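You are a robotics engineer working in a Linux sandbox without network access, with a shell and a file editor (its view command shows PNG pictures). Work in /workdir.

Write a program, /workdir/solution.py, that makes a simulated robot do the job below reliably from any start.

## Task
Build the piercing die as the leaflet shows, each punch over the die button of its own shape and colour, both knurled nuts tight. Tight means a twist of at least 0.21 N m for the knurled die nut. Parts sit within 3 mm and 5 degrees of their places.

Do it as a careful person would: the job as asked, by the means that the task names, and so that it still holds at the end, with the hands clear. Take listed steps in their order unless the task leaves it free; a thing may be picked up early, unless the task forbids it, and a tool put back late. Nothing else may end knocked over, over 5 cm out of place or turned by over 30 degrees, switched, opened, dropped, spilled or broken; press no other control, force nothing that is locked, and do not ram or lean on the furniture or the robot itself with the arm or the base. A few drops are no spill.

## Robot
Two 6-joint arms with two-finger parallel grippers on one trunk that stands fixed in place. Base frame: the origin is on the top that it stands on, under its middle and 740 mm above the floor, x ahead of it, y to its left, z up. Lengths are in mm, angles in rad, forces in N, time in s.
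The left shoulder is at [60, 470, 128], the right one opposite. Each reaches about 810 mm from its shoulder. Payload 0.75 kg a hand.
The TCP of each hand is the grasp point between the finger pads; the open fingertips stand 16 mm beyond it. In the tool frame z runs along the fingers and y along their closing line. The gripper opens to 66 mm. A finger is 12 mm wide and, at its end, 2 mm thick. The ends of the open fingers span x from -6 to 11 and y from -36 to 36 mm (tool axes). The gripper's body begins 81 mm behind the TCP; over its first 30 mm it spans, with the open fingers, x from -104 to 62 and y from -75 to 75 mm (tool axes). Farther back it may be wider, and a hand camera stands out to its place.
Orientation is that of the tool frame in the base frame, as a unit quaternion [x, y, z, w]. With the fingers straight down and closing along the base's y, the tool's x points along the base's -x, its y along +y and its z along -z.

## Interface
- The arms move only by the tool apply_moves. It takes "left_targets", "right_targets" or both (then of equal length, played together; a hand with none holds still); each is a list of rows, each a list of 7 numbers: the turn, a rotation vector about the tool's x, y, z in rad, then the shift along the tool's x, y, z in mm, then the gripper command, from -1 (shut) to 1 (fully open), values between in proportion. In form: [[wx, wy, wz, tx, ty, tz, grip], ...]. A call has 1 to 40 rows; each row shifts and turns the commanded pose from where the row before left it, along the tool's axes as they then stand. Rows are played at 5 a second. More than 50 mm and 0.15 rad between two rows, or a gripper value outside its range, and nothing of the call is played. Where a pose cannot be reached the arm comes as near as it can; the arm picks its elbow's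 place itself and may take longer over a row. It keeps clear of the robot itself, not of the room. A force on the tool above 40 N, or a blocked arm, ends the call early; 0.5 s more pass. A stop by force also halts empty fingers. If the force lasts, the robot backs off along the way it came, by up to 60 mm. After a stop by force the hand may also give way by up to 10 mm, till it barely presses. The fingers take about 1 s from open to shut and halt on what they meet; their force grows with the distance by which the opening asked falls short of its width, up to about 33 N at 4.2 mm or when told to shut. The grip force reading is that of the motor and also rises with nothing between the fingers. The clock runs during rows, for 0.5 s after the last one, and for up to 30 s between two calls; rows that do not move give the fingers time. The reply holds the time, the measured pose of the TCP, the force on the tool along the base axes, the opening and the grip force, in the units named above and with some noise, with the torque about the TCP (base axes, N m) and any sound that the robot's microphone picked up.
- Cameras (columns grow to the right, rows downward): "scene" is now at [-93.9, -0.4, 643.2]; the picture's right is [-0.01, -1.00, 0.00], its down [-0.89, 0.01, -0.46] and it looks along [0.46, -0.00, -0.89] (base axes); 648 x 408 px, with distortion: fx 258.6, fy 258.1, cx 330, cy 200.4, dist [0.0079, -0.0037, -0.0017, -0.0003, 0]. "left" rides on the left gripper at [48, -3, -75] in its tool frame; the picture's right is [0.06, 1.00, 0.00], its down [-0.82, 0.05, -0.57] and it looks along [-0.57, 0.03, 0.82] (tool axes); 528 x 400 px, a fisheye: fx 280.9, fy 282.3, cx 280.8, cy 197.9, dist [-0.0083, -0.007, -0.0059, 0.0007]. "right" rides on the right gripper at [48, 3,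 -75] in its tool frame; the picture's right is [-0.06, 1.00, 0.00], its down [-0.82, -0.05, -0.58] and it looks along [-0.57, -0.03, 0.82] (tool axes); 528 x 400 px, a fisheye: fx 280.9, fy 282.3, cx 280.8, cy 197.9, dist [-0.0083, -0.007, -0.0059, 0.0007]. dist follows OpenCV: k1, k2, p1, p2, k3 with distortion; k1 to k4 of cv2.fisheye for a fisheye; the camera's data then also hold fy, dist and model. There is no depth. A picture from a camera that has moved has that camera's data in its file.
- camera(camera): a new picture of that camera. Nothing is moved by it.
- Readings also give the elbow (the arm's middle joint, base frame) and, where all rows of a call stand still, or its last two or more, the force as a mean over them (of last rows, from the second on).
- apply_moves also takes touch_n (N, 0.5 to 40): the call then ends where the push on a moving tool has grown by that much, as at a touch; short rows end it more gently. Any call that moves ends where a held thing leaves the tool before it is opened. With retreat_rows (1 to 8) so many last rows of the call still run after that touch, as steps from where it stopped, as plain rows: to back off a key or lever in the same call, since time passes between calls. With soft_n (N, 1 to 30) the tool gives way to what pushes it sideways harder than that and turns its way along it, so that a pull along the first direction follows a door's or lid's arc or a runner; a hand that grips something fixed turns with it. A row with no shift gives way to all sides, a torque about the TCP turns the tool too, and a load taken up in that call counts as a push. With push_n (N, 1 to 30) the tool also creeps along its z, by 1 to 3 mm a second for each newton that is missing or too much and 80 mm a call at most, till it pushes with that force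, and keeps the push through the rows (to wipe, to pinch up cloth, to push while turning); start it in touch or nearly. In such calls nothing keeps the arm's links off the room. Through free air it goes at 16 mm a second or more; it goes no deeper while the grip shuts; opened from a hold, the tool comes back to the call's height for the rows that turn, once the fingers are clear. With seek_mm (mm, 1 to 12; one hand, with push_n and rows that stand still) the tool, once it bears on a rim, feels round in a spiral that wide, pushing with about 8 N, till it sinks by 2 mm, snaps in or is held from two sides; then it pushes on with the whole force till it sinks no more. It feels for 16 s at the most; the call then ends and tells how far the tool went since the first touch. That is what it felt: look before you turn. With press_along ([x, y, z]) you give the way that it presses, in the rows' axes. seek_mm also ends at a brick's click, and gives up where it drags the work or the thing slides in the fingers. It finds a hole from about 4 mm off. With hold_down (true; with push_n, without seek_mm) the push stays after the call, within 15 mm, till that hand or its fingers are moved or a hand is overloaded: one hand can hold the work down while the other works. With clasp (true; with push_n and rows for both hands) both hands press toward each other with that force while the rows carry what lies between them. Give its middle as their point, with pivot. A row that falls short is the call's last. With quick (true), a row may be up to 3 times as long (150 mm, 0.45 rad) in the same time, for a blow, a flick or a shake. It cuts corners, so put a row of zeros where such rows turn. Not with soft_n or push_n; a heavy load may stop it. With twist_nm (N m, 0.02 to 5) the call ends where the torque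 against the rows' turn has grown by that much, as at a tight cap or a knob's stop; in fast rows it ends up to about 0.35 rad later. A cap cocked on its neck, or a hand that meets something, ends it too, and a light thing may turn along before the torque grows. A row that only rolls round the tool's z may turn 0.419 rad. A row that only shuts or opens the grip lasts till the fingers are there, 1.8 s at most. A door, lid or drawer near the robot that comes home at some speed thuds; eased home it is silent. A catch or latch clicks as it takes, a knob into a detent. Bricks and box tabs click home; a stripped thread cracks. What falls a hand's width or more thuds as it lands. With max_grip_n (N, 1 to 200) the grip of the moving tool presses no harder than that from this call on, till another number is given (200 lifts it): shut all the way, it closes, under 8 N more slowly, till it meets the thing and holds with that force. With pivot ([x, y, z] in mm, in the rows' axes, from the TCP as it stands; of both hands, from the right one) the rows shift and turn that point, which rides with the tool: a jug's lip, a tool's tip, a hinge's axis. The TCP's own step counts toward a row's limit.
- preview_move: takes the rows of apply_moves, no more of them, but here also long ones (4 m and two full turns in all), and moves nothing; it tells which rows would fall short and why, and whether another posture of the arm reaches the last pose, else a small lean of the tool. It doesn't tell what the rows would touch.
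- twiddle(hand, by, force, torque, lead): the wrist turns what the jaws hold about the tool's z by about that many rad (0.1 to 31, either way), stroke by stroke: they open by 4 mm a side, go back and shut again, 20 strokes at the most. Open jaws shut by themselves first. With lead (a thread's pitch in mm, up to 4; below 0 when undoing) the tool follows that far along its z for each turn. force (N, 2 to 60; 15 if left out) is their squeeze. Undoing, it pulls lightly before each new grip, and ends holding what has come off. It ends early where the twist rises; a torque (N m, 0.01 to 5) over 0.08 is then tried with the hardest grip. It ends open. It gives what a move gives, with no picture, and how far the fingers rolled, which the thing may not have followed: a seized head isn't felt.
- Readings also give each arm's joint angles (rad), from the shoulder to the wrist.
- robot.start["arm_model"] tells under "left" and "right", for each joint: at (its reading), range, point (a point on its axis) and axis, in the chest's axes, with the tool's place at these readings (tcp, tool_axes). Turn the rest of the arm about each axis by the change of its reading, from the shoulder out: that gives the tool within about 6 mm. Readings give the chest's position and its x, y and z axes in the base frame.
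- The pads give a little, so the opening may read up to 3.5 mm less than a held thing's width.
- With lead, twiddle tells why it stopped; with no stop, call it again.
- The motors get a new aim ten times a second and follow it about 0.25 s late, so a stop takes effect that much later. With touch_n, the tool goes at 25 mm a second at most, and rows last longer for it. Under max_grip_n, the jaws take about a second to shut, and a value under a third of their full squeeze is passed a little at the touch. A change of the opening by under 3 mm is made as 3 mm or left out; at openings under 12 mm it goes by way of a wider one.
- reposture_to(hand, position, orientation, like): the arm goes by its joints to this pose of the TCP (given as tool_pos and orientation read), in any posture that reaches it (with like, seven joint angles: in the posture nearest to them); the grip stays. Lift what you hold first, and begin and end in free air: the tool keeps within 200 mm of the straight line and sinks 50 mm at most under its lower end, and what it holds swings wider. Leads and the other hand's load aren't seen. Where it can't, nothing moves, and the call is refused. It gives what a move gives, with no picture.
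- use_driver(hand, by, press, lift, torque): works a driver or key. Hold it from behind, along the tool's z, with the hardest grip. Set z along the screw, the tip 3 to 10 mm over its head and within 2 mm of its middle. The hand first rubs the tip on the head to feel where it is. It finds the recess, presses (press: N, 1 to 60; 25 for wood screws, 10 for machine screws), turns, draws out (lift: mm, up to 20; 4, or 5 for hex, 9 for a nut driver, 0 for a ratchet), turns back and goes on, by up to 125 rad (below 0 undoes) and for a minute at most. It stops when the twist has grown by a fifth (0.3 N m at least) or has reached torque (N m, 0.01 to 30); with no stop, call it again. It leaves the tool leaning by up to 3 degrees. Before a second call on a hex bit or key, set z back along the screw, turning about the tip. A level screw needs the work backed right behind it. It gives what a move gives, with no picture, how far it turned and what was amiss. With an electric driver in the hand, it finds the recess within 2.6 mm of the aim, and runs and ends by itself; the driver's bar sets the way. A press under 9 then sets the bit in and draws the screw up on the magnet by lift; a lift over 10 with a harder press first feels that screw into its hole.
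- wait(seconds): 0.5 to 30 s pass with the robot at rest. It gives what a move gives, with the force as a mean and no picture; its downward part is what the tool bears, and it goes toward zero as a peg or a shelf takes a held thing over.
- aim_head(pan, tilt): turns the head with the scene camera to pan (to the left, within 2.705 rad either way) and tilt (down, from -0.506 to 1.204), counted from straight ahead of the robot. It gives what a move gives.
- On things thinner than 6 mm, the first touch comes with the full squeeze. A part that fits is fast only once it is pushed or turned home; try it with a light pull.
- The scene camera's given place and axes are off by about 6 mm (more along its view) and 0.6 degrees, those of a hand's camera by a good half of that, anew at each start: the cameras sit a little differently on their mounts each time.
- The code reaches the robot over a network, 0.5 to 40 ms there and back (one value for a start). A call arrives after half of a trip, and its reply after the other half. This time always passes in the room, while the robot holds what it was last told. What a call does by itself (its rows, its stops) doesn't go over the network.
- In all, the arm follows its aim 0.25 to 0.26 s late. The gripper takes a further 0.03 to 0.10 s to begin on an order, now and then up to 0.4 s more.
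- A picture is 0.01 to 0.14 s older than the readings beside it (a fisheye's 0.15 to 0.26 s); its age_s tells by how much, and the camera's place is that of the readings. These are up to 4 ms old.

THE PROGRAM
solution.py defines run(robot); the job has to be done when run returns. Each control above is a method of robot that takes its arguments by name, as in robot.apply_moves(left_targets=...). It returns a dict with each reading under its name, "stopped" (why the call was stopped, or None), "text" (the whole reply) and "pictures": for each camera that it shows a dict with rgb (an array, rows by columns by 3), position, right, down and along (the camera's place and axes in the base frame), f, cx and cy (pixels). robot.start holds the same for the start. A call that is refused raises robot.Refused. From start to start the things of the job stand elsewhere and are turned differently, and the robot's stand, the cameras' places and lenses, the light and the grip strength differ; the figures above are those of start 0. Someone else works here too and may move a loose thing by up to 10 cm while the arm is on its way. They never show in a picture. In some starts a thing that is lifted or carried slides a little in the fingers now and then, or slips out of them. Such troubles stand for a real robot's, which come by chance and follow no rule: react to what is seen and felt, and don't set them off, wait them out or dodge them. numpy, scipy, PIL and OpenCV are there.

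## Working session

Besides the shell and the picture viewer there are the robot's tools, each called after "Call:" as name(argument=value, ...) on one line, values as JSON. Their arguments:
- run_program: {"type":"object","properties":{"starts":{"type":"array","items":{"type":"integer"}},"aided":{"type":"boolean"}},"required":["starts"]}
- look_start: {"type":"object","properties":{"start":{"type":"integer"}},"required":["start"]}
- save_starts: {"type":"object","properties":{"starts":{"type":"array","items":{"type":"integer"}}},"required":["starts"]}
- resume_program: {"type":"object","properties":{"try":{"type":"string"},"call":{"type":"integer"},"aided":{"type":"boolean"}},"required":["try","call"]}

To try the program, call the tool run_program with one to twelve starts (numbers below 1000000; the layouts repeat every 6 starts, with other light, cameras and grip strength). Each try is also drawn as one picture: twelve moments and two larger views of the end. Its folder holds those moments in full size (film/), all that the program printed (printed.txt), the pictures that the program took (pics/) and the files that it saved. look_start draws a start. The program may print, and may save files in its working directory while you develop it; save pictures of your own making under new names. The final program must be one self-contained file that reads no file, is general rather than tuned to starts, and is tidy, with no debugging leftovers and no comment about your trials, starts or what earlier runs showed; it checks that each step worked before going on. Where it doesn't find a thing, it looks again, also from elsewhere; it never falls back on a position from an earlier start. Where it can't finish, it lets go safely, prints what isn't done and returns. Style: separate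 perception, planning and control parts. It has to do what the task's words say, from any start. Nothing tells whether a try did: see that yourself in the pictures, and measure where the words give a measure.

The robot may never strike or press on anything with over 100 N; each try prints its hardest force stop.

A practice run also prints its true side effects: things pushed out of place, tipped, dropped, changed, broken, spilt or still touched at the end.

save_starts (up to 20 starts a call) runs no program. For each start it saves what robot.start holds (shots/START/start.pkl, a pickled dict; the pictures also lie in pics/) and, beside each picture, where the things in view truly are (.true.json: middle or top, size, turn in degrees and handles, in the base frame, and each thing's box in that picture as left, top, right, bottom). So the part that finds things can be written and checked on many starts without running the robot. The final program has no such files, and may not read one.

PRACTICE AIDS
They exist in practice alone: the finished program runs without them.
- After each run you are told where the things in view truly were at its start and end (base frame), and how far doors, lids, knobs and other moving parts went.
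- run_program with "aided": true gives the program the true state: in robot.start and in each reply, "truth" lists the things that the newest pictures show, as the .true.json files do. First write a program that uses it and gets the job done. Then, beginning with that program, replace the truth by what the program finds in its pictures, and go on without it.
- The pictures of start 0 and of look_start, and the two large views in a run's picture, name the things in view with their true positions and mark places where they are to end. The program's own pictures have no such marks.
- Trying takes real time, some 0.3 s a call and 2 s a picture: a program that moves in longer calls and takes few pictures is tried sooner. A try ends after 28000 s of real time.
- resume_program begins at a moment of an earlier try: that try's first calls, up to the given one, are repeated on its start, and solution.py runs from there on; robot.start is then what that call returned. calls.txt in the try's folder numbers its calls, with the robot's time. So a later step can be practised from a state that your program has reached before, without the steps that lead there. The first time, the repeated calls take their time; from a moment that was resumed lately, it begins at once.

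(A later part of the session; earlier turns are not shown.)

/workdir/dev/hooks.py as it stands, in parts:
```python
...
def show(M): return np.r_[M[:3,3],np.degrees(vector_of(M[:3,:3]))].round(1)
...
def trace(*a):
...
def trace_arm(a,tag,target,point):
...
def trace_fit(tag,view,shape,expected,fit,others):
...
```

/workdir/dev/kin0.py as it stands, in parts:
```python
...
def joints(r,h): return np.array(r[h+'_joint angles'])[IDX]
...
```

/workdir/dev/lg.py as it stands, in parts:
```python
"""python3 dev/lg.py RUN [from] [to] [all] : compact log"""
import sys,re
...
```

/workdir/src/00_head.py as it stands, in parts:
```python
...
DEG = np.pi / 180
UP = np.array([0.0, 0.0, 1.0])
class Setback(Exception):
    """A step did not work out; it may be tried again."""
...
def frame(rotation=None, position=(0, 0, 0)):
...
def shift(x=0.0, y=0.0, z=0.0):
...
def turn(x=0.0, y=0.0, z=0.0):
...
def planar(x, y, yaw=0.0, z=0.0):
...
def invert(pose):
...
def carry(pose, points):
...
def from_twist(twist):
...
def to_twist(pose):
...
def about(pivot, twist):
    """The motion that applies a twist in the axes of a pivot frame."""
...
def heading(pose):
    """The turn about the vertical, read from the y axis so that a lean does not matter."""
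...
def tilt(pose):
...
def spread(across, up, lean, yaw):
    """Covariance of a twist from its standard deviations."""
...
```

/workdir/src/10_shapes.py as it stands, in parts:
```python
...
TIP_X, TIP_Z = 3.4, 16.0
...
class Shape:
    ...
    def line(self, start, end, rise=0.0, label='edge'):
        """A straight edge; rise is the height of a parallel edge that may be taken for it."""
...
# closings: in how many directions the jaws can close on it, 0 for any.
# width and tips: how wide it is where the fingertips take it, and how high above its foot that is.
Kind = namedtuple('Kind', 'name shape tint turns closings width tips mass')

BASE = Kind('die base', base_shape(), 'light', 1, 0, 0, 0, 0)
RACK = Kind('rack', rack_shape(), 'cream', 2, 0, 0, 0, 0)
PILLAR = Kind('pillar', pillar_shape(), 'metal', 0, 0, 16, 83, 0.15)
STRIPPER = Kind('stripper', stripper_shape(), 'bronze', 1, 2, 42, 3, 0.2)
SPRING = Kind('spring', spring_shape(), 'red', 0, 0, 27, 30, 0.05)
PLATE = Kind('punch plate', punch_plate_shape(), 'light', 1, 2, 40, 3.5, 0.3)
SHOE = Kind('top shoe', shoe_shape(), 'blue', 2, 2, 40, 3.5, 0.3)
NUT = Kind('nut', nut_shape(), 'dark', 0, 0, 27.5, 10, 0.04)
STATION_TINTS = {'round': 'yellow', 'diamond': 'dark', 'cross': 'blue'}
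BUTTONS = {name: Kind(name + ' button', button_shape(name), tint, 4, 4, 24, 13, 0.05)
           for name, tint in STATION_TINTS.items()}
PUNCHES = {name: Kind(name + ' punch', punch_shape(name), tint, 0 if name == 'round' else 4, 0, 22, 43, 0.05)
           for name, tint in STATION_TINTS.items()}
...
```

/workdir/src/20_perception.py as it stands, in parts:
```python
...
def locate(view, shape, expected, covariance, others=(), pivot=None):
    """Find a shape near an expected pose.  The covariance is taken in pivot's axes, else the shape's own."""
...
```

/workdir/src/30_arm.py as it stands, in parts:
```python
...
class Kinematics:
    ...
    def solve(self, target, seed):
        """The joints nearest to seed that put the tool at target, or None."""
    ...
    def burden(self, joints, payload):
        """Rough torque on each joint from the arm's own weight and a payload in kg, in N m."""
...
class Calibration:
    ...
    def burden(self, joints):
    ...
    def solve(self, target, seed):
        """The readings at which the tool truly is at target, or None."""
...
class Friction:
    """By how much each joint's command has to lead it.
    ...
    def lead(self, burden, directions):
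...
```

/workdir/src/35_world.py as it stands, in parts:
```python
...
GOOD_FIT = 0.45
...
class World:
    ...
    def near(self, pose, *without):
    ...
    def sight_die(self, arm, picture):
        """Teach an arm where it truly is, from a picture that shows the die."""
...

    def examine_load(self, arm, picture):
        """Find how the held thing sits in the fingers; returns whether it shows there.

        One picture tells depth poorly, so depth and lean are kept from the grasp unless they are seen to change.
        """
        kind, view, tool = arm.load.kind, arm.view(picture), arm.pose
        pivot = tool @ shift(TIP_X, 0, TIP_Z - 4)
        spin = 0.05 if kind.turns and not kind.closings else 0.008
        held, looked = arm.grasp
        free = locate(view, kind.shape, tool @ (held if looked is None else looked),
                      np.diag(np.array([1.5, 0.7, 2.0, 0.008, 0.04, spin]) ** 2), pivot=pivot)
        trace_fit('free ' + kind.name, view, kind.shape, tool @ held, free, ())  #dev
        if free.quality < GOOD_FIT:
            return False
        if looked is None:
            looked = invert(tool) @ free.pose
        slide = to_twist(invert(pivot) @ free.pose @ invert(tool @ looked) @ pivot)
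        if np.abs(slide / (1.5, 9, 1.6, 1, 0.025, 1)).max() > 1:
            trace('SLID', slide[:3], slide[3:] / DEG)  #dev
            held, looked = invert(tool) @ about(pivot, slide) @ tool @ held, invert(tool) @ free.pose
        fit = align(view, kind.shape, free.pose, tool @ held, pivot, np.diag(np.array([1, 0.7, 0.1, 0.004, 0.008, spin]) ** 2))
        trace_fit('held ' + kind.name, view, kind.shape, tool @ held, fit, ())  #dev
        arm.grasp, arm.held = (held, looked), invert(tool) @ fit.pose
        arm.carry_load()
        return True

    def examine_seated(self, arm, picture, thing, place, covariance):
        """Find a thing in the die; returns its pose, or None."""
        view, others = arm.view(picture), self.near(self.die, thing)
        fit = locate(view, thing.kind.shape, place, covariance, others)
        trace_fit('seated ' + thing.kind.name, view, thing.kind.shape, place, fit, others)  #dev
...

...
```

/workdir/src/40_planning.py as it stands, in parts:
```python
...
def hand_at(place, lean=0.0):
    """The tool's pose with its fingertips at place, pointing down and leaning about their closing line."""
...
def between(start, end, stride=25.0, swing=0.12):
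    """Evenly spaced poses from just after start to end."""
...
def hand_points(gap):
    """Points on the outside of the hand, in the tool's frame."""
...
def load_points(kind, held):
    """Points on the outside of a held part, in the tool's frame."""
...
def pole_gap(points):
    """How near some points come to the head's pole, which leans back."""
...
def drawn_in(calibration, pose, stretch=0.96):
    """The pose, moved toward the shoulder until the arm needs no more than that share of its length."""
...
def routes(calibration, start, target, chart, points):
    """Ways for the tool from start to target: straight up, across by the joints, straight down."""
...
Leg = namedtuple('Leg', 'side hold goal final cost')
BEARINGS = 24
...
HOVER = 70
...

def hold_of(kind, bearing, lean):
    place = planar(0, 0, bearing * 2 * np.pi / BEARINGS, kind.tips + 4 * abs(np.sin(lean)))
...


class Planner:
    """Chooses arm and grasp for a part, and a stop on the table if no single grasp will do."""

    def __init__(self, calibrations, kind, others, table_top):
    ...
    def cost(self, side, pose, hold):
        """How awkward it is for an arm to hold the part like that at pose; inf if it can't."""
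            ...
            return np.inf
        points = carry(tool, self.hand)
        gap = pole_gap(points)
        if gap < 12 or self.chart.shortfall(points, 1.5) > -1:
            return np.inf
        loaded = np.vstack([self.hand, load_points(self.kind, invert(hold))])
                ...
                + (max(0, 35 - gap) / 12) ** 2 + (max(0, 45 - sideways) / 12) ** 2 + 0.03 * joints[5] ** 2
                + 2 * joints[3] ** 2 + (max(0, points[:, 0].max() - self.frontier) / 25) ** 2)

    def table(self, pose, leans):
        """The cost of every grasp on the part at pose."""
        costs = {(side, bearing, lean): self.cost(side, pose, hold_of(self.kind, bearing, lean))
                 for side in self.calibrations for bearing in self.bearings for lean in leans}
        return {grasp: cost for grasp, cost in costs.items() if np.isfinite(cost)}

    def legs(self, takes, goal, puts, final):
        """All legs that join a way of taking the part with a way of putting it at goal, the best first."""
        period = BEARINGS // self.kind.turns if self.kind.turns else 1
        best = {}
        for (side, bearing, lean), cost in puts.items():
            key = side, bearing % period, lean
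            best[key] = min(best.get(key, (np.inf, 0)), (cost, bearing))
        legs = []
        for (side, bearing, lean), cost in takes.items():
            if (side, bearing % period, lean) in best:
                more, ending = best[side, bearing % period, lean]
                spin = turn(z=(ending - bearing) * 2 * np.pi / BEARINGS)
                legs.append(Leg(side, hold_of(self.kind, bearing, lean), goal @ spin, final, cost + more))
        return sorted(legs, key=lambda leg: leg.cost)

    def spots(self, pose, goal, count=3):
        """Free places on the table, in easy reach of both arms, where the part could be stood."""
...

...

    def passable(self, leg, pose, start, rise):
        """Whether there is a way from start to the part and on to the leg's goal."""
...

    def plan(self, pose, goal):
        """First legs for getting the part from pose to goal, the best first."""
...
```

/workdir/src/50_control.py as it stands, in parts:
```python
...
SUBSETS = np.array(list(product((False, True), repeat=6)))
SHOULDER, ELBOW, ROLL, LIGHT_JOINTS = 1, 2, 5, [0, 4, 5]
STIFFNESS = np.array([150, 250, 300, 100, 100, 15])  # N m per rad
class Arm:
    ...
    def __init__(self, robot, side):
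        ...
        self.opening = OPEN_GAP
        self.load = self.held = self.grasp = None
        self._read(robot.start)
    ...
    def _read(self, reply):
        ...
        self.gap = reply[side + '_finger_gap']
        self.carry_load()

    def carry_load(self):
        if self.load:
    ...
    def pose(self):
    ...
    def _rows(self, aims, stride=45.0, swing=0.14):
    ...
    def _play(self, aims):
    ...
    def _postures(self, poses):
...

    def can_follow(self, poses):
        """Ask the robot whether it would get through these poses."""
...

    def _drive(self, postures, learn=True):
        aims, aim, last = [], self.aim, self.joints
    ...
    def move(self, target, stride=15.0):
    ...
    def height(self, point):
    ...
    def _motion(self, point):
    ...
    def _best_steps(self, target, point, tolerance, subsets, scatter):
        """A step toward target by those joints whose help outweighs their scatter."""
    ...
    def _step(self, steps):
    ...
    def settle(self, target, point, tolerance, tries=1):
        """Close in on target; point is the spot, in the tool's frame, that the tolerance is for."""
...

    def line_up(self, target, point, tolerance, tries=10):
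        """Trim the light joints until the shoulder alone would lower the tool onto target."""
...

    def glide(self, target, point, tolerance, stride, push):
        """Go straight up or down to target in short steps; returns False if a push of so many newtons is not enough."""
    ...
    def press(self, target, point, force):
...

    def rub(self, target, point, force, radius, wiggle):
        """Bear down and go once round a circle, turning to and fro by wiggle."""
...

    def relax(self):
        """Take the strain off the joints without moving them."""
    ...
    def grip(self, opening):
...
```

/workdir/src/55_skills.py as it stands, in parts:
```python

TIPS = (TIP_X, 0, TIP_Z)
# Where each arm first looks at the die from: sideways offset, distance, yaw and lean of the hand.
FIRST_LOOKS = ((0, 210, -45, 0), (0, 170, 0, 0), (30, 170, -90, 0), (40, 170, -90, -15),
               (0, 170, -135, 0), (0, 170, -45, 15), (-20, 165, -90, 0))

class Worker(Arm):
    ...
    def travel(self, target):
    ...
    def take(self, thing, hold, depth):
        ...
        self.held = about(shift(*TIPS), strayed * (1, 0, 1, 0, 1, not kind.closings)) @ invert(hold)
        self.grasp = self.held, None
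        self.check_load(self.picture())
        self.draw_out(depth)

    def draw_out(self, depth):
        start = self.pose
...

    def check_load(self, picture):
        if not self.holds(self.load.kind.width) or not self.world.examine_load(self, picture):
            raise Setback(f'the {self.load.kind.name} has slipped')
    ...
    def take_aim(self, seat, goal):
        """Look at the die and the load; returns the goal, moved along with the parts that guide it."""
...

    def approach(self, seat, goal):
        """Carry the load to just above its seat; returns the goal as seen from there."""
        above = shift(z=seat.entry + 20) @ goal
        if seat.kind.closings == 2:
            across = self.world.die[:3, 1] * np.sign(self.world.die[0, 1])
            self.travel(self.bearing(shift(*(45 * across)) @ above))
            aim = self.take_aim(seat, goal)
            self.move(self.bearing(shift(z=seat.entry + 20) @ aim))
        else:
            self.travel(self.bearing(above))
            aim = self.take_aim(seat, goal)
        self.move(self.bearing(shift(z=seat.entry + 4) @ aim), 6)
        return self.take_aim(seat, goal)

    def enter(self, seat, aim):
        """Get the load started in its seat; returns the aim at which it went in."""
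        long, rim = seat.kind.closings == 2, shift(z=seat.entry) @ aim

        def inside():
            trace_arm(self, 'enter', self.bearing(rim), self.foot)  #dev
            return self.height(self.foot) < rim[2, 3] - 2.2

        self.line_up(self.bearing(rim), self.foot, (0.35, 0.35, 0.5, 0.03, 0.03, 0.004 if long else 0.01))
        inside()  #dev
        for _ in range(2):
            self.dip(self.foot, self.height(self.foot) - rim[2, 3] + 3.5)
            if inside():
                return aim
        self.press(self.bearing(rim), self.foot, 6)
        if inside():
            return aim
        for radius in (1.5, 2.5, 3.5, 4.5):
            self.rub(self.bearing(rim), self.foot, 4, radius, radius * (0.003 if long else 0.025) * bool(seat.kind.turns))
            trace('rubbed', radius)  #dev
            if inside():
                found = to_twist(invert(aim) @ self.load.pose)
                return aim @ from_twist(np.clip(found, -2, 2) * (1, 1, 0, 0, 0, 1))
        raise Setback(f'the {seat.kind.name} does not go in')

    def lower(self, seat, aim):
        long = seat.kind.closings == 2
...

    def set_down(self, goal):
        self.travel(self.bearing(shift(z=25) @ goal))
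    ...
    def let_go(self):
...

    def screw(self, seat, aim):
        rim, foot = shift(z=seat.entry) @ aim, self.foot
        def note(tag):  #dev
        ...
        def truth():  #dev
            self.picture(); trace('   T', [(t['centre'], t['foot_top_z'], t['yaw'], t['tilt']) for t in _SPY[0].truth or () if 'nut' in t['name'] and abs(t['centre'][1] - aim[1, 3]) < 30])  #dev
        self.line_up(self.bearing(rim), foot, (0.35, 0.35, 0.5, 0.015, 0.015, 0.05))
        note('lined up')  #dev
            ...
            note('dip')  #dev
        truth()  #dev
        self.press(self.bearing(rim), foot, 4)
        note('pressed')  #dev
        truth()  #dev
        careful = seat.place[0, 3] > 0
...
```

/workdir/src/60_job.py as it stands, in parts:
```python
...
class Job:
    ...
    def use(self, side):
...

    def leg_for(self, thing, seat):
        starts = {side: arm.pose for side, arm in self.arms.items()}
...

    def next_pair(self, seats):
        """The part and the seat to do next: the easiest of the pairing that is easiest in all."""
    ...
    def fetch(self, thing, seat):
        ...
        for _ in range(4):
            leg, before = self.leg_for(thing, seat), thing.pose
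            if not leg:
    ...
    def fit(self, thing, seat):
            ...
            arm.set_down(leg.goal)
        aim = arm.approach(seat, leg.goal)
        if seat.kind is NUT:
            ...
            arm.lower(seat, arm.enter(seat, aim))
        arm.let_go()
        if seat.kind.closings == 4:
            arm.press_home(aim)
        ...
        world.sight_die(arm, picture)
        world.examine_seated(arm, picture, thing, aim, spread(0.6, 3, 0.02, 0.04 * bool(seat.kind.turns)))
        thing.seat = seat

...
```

View /workdir/pics/m.png

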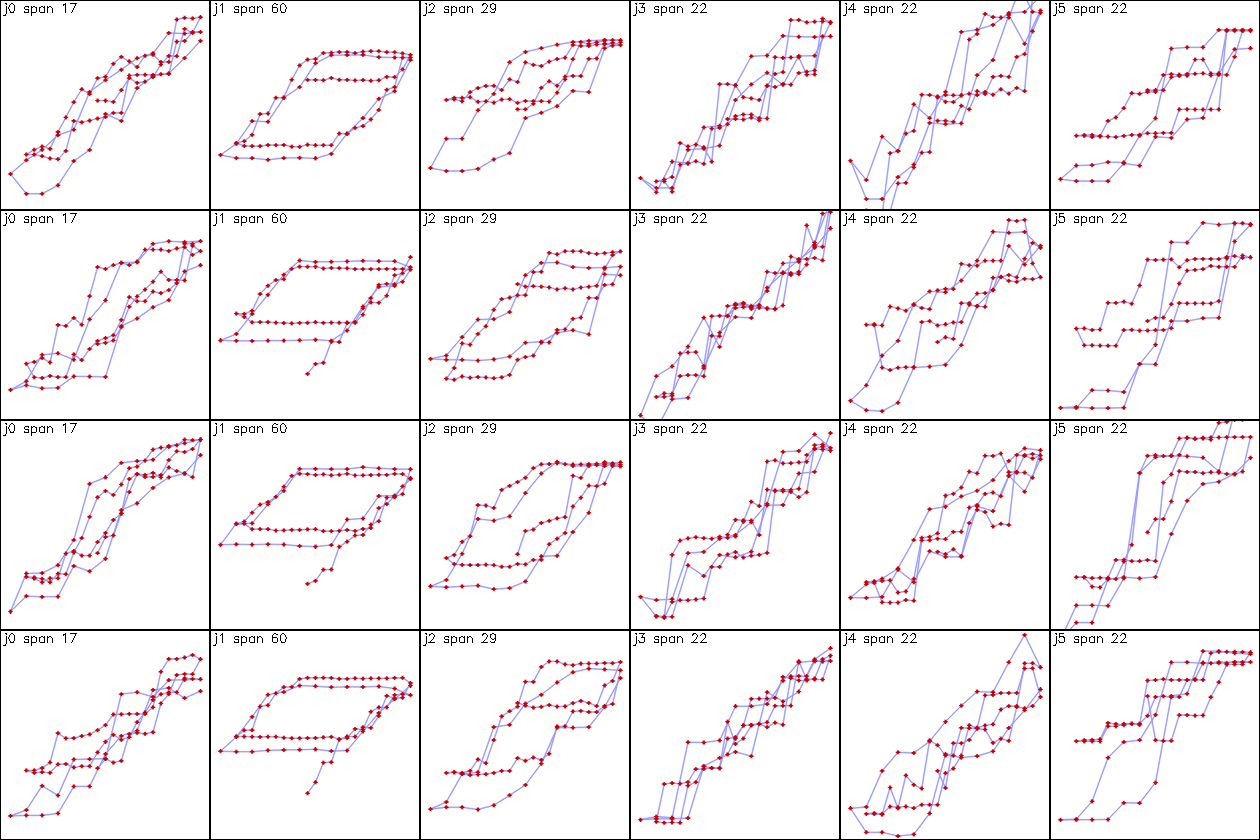

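```bash
cd /workdir && python3 - <<'E'
def sub(f,a,b,n=1):
    s=open(f).read();assert a in s,(f,a);open(f,'w').write(s.replace(a,b,n))
def cut(f,a,b,new):
    s=open(f).read();i=s.index(a);j=s.index(b,i) if b else len(s);open(f,'w').write(s[:i]+new+s[j:])
# ---- kinds
f='src/10_shapes.py'
sub(f,"# width and tips: how wide it is where the fingertips take it, and how high above its foot that is.","# width: how wide it is where the fingers take it.  tips: how high above its foot they may end, the best first.")
sub(f,"'light', 1, 0, 0, 0, 0)","'light', 1, 0, 0, (), 0)");sub(f,"'cream', 2, 0, 0, 0, 0)","'cream', 2, 0, 0, (), 0)")
sub(f,"16, 83, 0.15","16, (52, 68, 84), 0.15");sub(f,"42, 3, 0.2","42, (2,), 0.2");sub(f,"27, 30, 0.05","27, (27,), 0.05")
sub(f,"40, 3.5, 0.3","40, (2.2,), 0.3",2);sub(f,"27.5, 10, 0.04","27.5, (7.5,), 0.04");sub(f,"24, 13, 0.05","24, (8.5,), 0.05");sub(f,"22, 43, 0.05","22, (42,), 0.05")
# ---- planner
f='src/40_planning.py'
cut(f,"def hold_of(","class Planner",'''def hold_of(kind, bearing, lean, tips):
    place = planar(0, 0, bearing * 2 * np.pi / BEARINGS, tips + 4 * abs(np.sin(lean)))
    return hand_at(place, lean) @ shift(x=TIP_X if kind is NUT else 0)


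def travel_left(seat, hold):
    """How far short of its seat a part has to be let go, for the fingertips to stay above the rim."""
    rim = seat.entry if seat.kind.closings == 4 else -np.inf
    return max(0.0, rim + 1.5 - carry(hold, [(x, 0, TIP_Z) for x in (-1.6, 8.4)])[:, 2].min())


''')
sub(f,'''        points = carry(tool, self.hand)
        gap = pole_gap(points)
''','''        points = carry(tool, self.hand)
        gap = pole_gap(points)
        column = np.linalg.norm(points[:, :2] - calibration.kinematics.points[0, :2], axis=1).min()
''')
sub(f,"+ 2 * joints[3] ** 2 +","+ (max(0, 115 - column) / 15) ** 2 + 2 * joints[3] ** 2\n                +")
cut(f,"    def table(","    def spots(",'''    def table(self, pose, leans):
        """The cost of every grasp on the part at pose."""
        costs = {(side, bearing, lean, tips): 0.5 * rank + self.cost(side, pose, hold_of(self.kind, bearing, lean, tips))
                 for side, bearing, lean, (rank, tips) in product(self.calibrations, self.bearings, leans, enumerate(self.kind.tips))}
        return {grasp: cost for grasp, cost in costs.items() if np.isfinite(cost)}

    def legs(self, takes, goal, puts, final):
        """All legs that join a way of taking the part with a way of putting it at goal, the best first."""
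        period = BEARINGS // self.kind.turns if self.kind.turns else 1
        best = {}
        for (side, bearing, *rest), cost in puts.items():
            key = side, bearing % period, *rest
            best[key] = min(best.get(key, (np.inf, 0)), (cost, bearing))
        legs = []
        for (side, bearing, *rest), cost in takes.items():
            if (side, bearing % period, *rest) in best:
                more, ending = best[side, bearing % period, *rest]
                spin = turn(z=(ending - bearing) * 2 * np.pi / BEARINGS)
                legs.append(Leg(side, hold_of(self.kind, bearing, *rest), goal @ spin, final, cost + more))
        return sorted(legs, key=lambda leg: leg.cost)

''')
sub(f,"more, ending = best[side, bearing % period, *rest]","more, ending = best[(side, bearing % period, *rest)]")
sub(f,"key = side, bearing % period, *rest","key = (side, bearing % period, *rest)")
cut(f,"    def passable(","    def plan(",'''    def way_to(self, leg, pose, start, rise):
        """A way from start down to the part, if there is one and it leads on to the leg's goal; else None."""
        calibration = self.calibrations[leg.side]
        loaded = np.vstack([hand_points(round(self.kind.width)), load_points(self.kind, invert(leg.hold))])
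        hover = drawn_in(calibration, shift(z=HOVER) @ pose @ leg.hold, 0.975)
        there, onward = (next(routes(calibration, first, last, self.chart, points), None) for first, last, points in (
            (start, hover, hand_points(66)), (hover, shift(z=rise) @ leg.goal @ leg.hold, loaded)))
        return there + between(hover, pose @ leg.hold) if there and onward else None

    def choose(self, pose, goal, passable, shunned=()):
        """The best leg that is passable and unlike the shunned ones, or None."""
        def like(leg, others):
            return sum(leg.side == other.side and leg.final == other.final
                       and np.linalg.norm(to_twist(invert(leg.hold) @ other.hold)[3:]) < 0.2 for other in others)
        barred = []
        for leg in sorted(self.plan(pose, goal), key=lambda leg: leg.cost + 3 * like(leg, shunned)):
            if len(barred) < 16 and not like(leg, barred):
                if passable(leg):
                    return leg
                barred.append(leg)
        return None

''')
cut(f,"def travel_left(","class Planner",'')
# ---- arm
f='src/50_control.py'
cut(f,"    def can_follow(","    def _drive(",'''    def can_follow(self, poses, margin=0.0):
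        """Ask the robot whether it would get through these poses, with a margin to itself at the last."""
        last = poses[-1]
        towards = [(post - last[:3, 3]) * (1, 1, 0) for post in (self.kinematics.points[0], np.zeros(3))]
        probes = [shift(*(margin * (way / np.linalg.norm(way) - UP))) @ last for way in towards] if margin else []
        try:
            postures = self._postures(poses + probes)
            sampled = postures[len(poses) - 1::-(len(poses) // 36 + 1)][::-1] + postures[len(poses):]
            rows = self._rows(sampled, 1000, 3)
            return 'every row is in reach' in self.robot.preview_move(**{self.side + '_targets': rows})['text']
        except (Setback, self.robot.Refused):
            return False

''')
cut(f,"    def line_up(","    def glide(",'''    def _ease(self, joint, direction):
        """Take the strain off one joint, so that it stays put or is ready to go that way."""
        aim = self.aim.copy()
        aim[joint] = (self.joints + self.friction.lead(self.calibration.burden(self.joints), np.full(6, direction)))[joint]
        return aim

    def line_up(self, target, point, tolerance, tries):
        """Trim the light joints until the shoulder alone would lower the tool onto target.

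        They move in coarse, uneven steps, so the joints that do the same job take turns.
        """
        subsets, others = SUBSETS[SUBSETS[:, SHOULDER] & ~SUBSETS[:, ELBOW]], np.arange(6) != SHOULDER
        self.aim = self._ease(ELBOW, 0)
        self.aim = self._ease(SHOULDER, 0.6)
        self._play([self.aim])
        for count in range(tries):
            scatter = Friction.SCATTER * ((0.45, 0, 1, 1.2, 0.75, 1) if count % 3 == 1 else (1, 0, 1, 0.8, 0.75, 1))
            steps = self._best_steps(target, point, tolerance, subsets, scatter) * others
            trace_arm(self, f'  trim {(steps * 1e3).round()}', target, point)  #dev
            if not self._step(steps):
                return

    def sink(self, point, height, push):
        """Lower a point in the tool's frame by the shoulder alone; returns False if so many newtons are not enough."""
        lever = -self._motion(point)[2, SHOULDER]
        for _ in range(14):
            left, sliding = self.height(point) - height, self._ease(SHOULDER, 1)[SHOULDER]
            room = sliding + push * lever / 1000 / STIFFNESS[SHOULDER] - self.aim[SHOULDER]
            if left < 0.7 or room < 0.001:
                break
            aim = self.aim.copy()
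            aim[SHOULDER] = max(aim[SHOULDER], sliding - 0.005)
            aim[SHOULDER] += min(min(left, 2.5) / lever, room)
            if self._play([aim, aim]):
                break
        return self.height(point) - height < 0.7

    def rub(self, point, radius, wiggle):
        """Go once round a circle with the light joints, turning to and fro by wiggle; the push stays as it is."""
        middle, motion = self.aim, self._motion(point)[np.ix_([0, 1, 5], LIGHT_JOINTS)]
        angles = np.linspace(0, 2.5 * np.pi, 16)
        swings = np.zeros((len(angles) + 2, 6))
        swings[1:-1, LIGHT_JOINTS] = np.linalg.solve(
            motion, [radius * np.cos(angles), radius * np.sin(angles), wiggle * np.sin(2.4 * angles)]).T
        bands = self.friction.values[:, 2] * np.sign(np.diff(swings, axis=0))
        self._play([*(middle + swings[1:] + bands), middle])

''')
cut(f,"    def rub(self, target","    def relax(",'')
# ---- world
f='src/35_world.py'
cut(f,"    def examine_load(","    def examine_seated(",'''    def examine_load(self, arm, picture, fresh=False):
        """Find how the held thing sits in the fingers; returns whether it shows there.

        One picture tells depth poorly, so the simplest account that fits is taken: the thing
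        has stayed, or it has slid straight down, or it has also swung about the closing line.
        """
        thing, view, tool = arm.load, arm.view(picture), arm.pose
        kind, others = thing.kind, self.near(thing.pose, thing)
        pivot = planar(*carry(tool, (TIP_X, 0, TIP_Z - 4))[:2], heading(tool), carry(tool, (TIP_X, 0, TIP_Z - 4))[2])
        spin = 0.05 if kind.turns and not kind.closings else 0.008

        def account(across, down, swing):
            covariance = np.diag(np.array([across, 0.5, down, 0.002, swing, spin]) ** 2)
            return locate(view, kind.shape, thing.pose, covariance, others, pivot)

        def change(fit):
            return to_twist(invert(pivot) @ fit.pose @ invert(thing.pose) @ pivot)

        stayed, slid, swung = account(1.0, 0.01, 0.002), account(0.02, 3, 0.002), account(1.5, 3, 0.06)
        if swung.quality < GOOD_FIT:
            swung = max(swung, account(3, 5, 0.15), key=lambda fit: fit.quality)
        if fresh or abs(change(stayed)[0]) < 0.6:
            fit = stayed if stayed.quality > slid.quality - 0.08 else slid
        else:
            fit = slid if slid.quality > stayed.quality - 0.05 else stayed
        if swung.quality > fit.quality + 0.1:
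            fit = swung
        trace('  load', 'stayed' if fit is stayed else 'SLID' if fit is slid else 'SWUNG', *(f'{f.quality:.2f} {(change(f) / (1, 1, 1, DEG, DEG, DEG)).round(1)}' for f in (stayed, slid, swung)))  #dev
        trace_fit('held ' + kind.name, view, kind.shape, thing.pose, fit, others)  #dev
        if fit.quality < GOOD_FIT - 0.05:
            return False
        arm.held = invert(tool) @ about(pivot, change(fit) * (0.6 if fit is stayed and not fresh else 1)) @ thing.pose
        arm.carry_load()
        return True

''')
sub('src/50_control.py',"self.load = self.held = self.grasp = None","self.load = self.held = None")
# ---- skills
f='src/55_skills.py'
sub(f,'''        self.grasp = self.held, None
        self.check_load(self.picture())
''','''        self.carry_load()
        self.check_load(self.picture(), fresh=True)
''')
sub(f,"def check_load(self, picture):","def check_load(self, picture, fresh=False):");sub(f,"examine_load(self, picture):","examine_load(self, picture, fresh):")
cut(f,"    def approach(","    def set_down(",'''    def approach(self, seat, goal):
        """Carry the load to some way above its seat; returns the goal as seen from there."""
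        above = shift(z=seat.entry + 22) @ goal
        if seat.kind.closings != 2:
            self.travel(self.bearing(above))
            return self.take_aim(seat, goal)
        across = self.world.die[:3, 1] * np.sign(self.world.die[0, 1])
        self.travel(self.bearing(shift(*(45 * across)) @ above))
        aim = self.take_aim(seat, goal)
        self.move(self.bearing(shift(z=seat.entry + 22) @ aim))
        return aim

    def poise(self, seat, goal, aim):
        """Hold the load level, a little above its seat; returns the goal as seen from there."""
        lean = 0.012 if seat.kind.closings == 2 else 0.02
        for _ in range(4):
            target = self.bearing(shift(z=seat.entry + 7) @ aim)
            self.move(target, 6)
            self.settle(target, self.foot, (1.5, 1.5, 2.5, lean / 2, lean / 2, 0.015), 3)
            aim = self.take_aim(seat, goal)
            off = to_twist(invert(shift(z=seat.entry + 7) @ aim) @ self.load.pose)
            if np.abs(off / (3, 3, 3.5, lean, lean, 0.04)).max() < 1:
                break
        return aim

    def land(self, seat, aim):
        """Bring the load down on the mouth of its seat with a light push; returns whether it went in."""
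        rim, long = shift(z=seat.entry) @ aim, seat.kind.closings == 2
        tolerance = (0.35, 0.35, 0.5, *[0.015 if long else 0.025] * 2, 0.004 if long else 0.012)
        self.line_up(self.bearing(rim), self.foot, tolerance, 3)
        self.sink(self.foot, rim[2, 3] + 3.2, 4)
        self.line_up(self.bearing(rim), self.foot, tolerance, 16)
        trace_arm(self, 'lined', self.bearing(rim), self.foot)  #dev
        return self.sink_in(seat, aim)

    def sink_in(self, seat, aim):
        rim = aim[2, 3] + seat.entry
        self.sink(self.foot, rim - 4.2, 5)
        trace_arm(self, 'sunk', self.bearing(shift(z=seat.entry) @ aim), self.foot)  #dev
        return self.height(self.foot) < rim - 2.8

    def feel_for(self, seat, aim, radii):
        """Rub the load round on the mouth of its seat; returns whether it went in."""
        wiggle = (0.003 if seat.kind.closings == 2 else 0.025) * bool(seat.kind.turns)
        for radius in radii:
            self.rub(self.foot, radius, radius * wiggle)
            trace('rubbed', radius)  #dev
            if self.sink_in(seat, aim):
                return True
        return False

    def lower(self, seat, aim):
        """Guide the load down its seat as far as it goes; returns how far above home it is seen to be."""
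        long, button = seat.kind.closings == 2, seat.kind.closings == 4
        depth = 4 if button else -2.0
        self.glide(self.bearing(shift(z=depth) @ aim), self.foot, (0.6, 0.6, 1, 0.012, 0.012, 0.005 if long else 0.012), 6, 8)
        trace_arm(self, 'down', self.bearing(aim), self.foot)  #dev
        self.relax()
        picture = self.picture()
        self.check_load(picture)
        self.world.sight_die(self, picture)
        trace('HOME?', show(invert(aim) @ self.load.pose))  #dev
        return self.load.pose[2, 3] - aim[2, 3] if tilt(self.load.pose) < 6 * DEG else np.inf

    def insert(self, seat, goal):
        """Put the load into its seat, looking anew after each miss; returns where it went."""
        aim = self.approach(seat, goal)
        allowed = seat.entry - 2.5 if seat.kind.closings == 4 else 2.5
        for attempt in range(6):
            aim = self.poise(seat, goal, aim)
            radii = () if seat.kind is PILLAR and attempt < 2 else RUBS[:2 + attempt // 2]
            if self.land(seat, aim) or self.feel_for(seat, aim, radii):
                found = np.clip(to_twist(invert(aim) @ self.load.pose), -1.5, 1.5)
                if self.lower(seat, aim @ from_twist(found * (0.5, 0.5, 0, 0, 0, 0.5))) < allowed:
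                    return aim
            trace('MISS', attempt)  #dev
            self.draw_out(max(0, aim[2, 3] + seat.entry - self.height(self.foot)), 6)
        raise Setback(f'the {seat.kind.name} does not go in')

    def press_home(self, goal):
        """Press a button down with both fingertips, one on each side of its hole."""
        axes = frame(self.pose[:3, :3])
        corner = np.add(TIPS, (np.clip(-60 * axes[2, 0], -4, 4), 0, PAD_OVERHANG))
        on_top = shift(*carry(goal, (0, 0, 20))) @ axes @ shift(*-corner)
        self.move(shift(z=15) @ on_top, 5)
        self.grip(17.5)
        self.line_up(shift(z=5) @ on_top, corner, (0.7, 0.7, 1, 0.05, 0.05, 0.05), 6)
        self.sink(corner, carry(on_top, corner)[2], 5)
        for force in (10, 16, 21, 25, 29, 33):
            self.press(on_top, corner, force)
            trace_arm(self, f'home {force}', on_top, corner)  #dev
            if self.height(corner) < carry(on_top, corner)[2] + (0.4 if force < 29 else 1.5):
                break
        self.relax()

''')
cut(f,"    def draw_out(","    def check_load(",'''    def draw_out(self, depth, more=15):
        start = self.pose
        if depth > 2 and not self.glide(shift(z=depth + 3) @ start, self.foot, (0.5, 0.5, 1.5, 0.012, 0.012, 0.012), 7, 24):
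            raise Setback(f'the {self.load.kind.name} does not come out')
        self.move(shift(z=depth + more) @ start)

''')
sub(f,"TIPS = (TIP_X, 0, TIP_Z)\n","TIPS = (TIP_X, 0, TIP_Z)\nPAD_OVERHANG = 1.2\nRUBS = (1.5, 2.5, 3.5, 4.5)\n")
cut(f,"        self.line_up(self.bearing(rim), foot, (0.35, 0.35, 0.5, 0.015","        truth()  #dev\n        careful",'''        self.land(seat, aim)
        note('landed')  #dev
''')
sub(f,"    def screw(self, seat, aim):\n","    def screw(self, seat, goal):\n        aim = self.poise(seat, goal, self.approach(seat, goal))\n")
sub(f,"                truth()  #dev\n                break\n","                truth()  #dev\n                break\n        return aim\n")
# ---- job
f='src/60_job.py'
cut(f,"    def leg_for(","    def next_pair(",'''    def leg_for(self, thing, seat, ask_robot=False):
        planner = self.planner(thing)

        def passable(leg):
            way = planner.way_to(leg, thing.pose, self.arms[leg.side].pose, seat.entry + 22 if leg.final else 25)
            return way and (not ask_robot or self.use(leg.side).can_follow(way, 7))

        release = shift(z=4 if seat.kind.closings == 4 else 0)
        leg = planner.choose(thing.pose, release @ self.world.die @ seat.place, passable, thing.shunned)
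        return leg._replace(goal=invert(release) @ leg.goal) if leg and leg.final else leg

''')
sub(f,"self.leg_for(thing, seat), thing.pose","self.leg_for(thing, seat, True), thing.pose")
cut(f,"        aim = arm.approach(","        arm.let_go()\n        if seat","        aim = (arm.screw if seat.kind is NUT else arm.insert)(seat, leg.goal)\n")
sub(f,'''        world.examine_seated(arm, picture, thing, aim, spread(0.6, 3, 0.02, 0.04 * bool(seat.kind.turns)))
''','''        if world.examine_seated(arm, picture, thing, aim, spread(0.6, 3, 0.02, 0.04 * bool(seat.kind.turns))) is None:
            trace('UNSEEN')  #dev
''')
sub('dev/lg.py',"    l=re.sub(r'-0\\. '","    if not full and re.search(r'^\\d+ (  trim|  load stayed|glide|confirms|examine)|fit#\\d+ (?!seated|die|held).* 0\\.[6-9]\\d* \\d+ \\[',l): continue\n    l=re.sub(r'-0\\. '")
E
python3 dev/build.py dev && (python3 dev/t_plan.py 0,1,2 > /tmp/a.txt 2>&1 & python3 dev/t_plan.py 3,4,5 > /tmp/b.txt 2>&1; wait); cat /tmp/a.txt /tmp/b.txt | sed 's/ route [0-9]*//g; s/ lean 0//g; s/\. /_/g' | awk '/start|RELAY|NO PLAN|lean|Error|line|None/ || $0 ~ /\| [lr] ([3-9]|[1-9][0-9])\./'
```

```text
start 0 [140.36  48.51  -0_    0_    0_   89.92]
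  pillar    3s | r 4.1 at [  68_-260.] yaw -120->75 lean 20
  cross but 0s | r 1.6 at [ 173_-303.] yaw 90->90 lean 10
  stripper  0s | r 0.7 at [ 288_-171.] yaw 91->90 lean 10
  spring    1s | l 1.1 at [338_ 40.] yaw -60->-75 lean 10
  round pun 1s | r 0.5 at [  67_-179.] yaw 90->90 lean 10
  diamond p 1s | r 0.8 at [  68_-140.] yaw 90->90 lean 10
  cross pun 1s | r 2.7 at [  68_-219.] yaw 90->90 lean 20
start 1 [136.9   52.42  -0_    0_    0_   89.94]
  pillar    3s | r 4.3 at [  63_-256.] yaw -120->90 lean 20
  diamond b 0s | r 4.9 at [141_-99.] yaw 85->90 lean 10
  cross but 0s | r 1.8 at [ 157_-303.] yaw 62->90 lean 10
  stripper  0s | r 0.8 at [ 271_-152.] yaw 85->90 lean 10
  round pun 1s | r 0.6 at [  64_-177.] yaw 90->90 lean 10
  diamond p 1s | r 0.9 at [  65_-138.] yaw 75->75 lean 10
  cross pun 1s | r 2.8 at [  64_-218.] yaw 90->90 lean 20
start 2 [167.78  -5.47   0_    0_   -0_  -89.57]
  pillar    3s | l 2.1 at [237_316.] yaw -44->-75 lean 20
  round but 0s | l 1.2 at [170_136.] yaw -92->90 lean 10
  cross but 0s | l 4.2 at [ 21_319.] yaw -147->-90
  spring    1s | r 2.6 at [ 76_109.] yaw 90->75 lean 10
  cross pun 1s | l 1.3 at [237_276.] yaw -74->-75 lean 10
  nut       2s | r 5.9 at [  56_-317.] yaw 60->90
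start 3 [158.63   8.26   0_    0_   -0_  -90.43]
  pillar    3s | l 1.4 at [233_364.] yaw -31->-75 lean 10
  spring    1s | l 2.7 at [71_87.] yaw -75->-75 lean 20
  cross pun 1s | l 0.8 at [231_286.] yaw -76->-75 lean 10
  nut       1s | r 4.3 at [  60_-256.] yaw 90->90
start 4 [153.05  47.23  -0_   -0_    0_  -90.02]
  diamond b 0s | l 4.9 at [157_195.] yaw -67->-90 lean 10
  spring    1s | l 1.1 at [ 45_148.] yaw -90->-75 lean 10
  punch pla 0s | r 0.7 at [ 106_-223.] yaw 100->90 lean 10
  top shoe  0s | r 0.9 at [ 220_-262.] yaw 100->90 lean 10
  nut       2s | r 16.2 at [-12_-93.] yaw -90->-90 lean 10 RELAY | l 2.0 at [255_  0.] yaw -90->-75
start 5 [163.08 -43.58   0_    0_    0_  -90.25]
  pillar    3s | l 3.7 at [234_310.] yaw -45->-75 lean 20
  cross but 0s | l 1.6 at [176_171.] yaw -33->-90 lean 10
  stripper  0s | l 0.7 at [ 38_201.] yaw -76->-90 lean 10
  spring    3s | r 6.2 at [ 47_-71.] yaw 180->75 lean 20
  round pun 1s | l 0.5 at [234_190.] yaw -60->-90 lean 10
  diamond p 1s | l 0.8 at [233_148.] yaw -75->-75 lean 10
  cross pun 1s | l 2.8 at [234_232.] yaw -75->-75 lean 20
```

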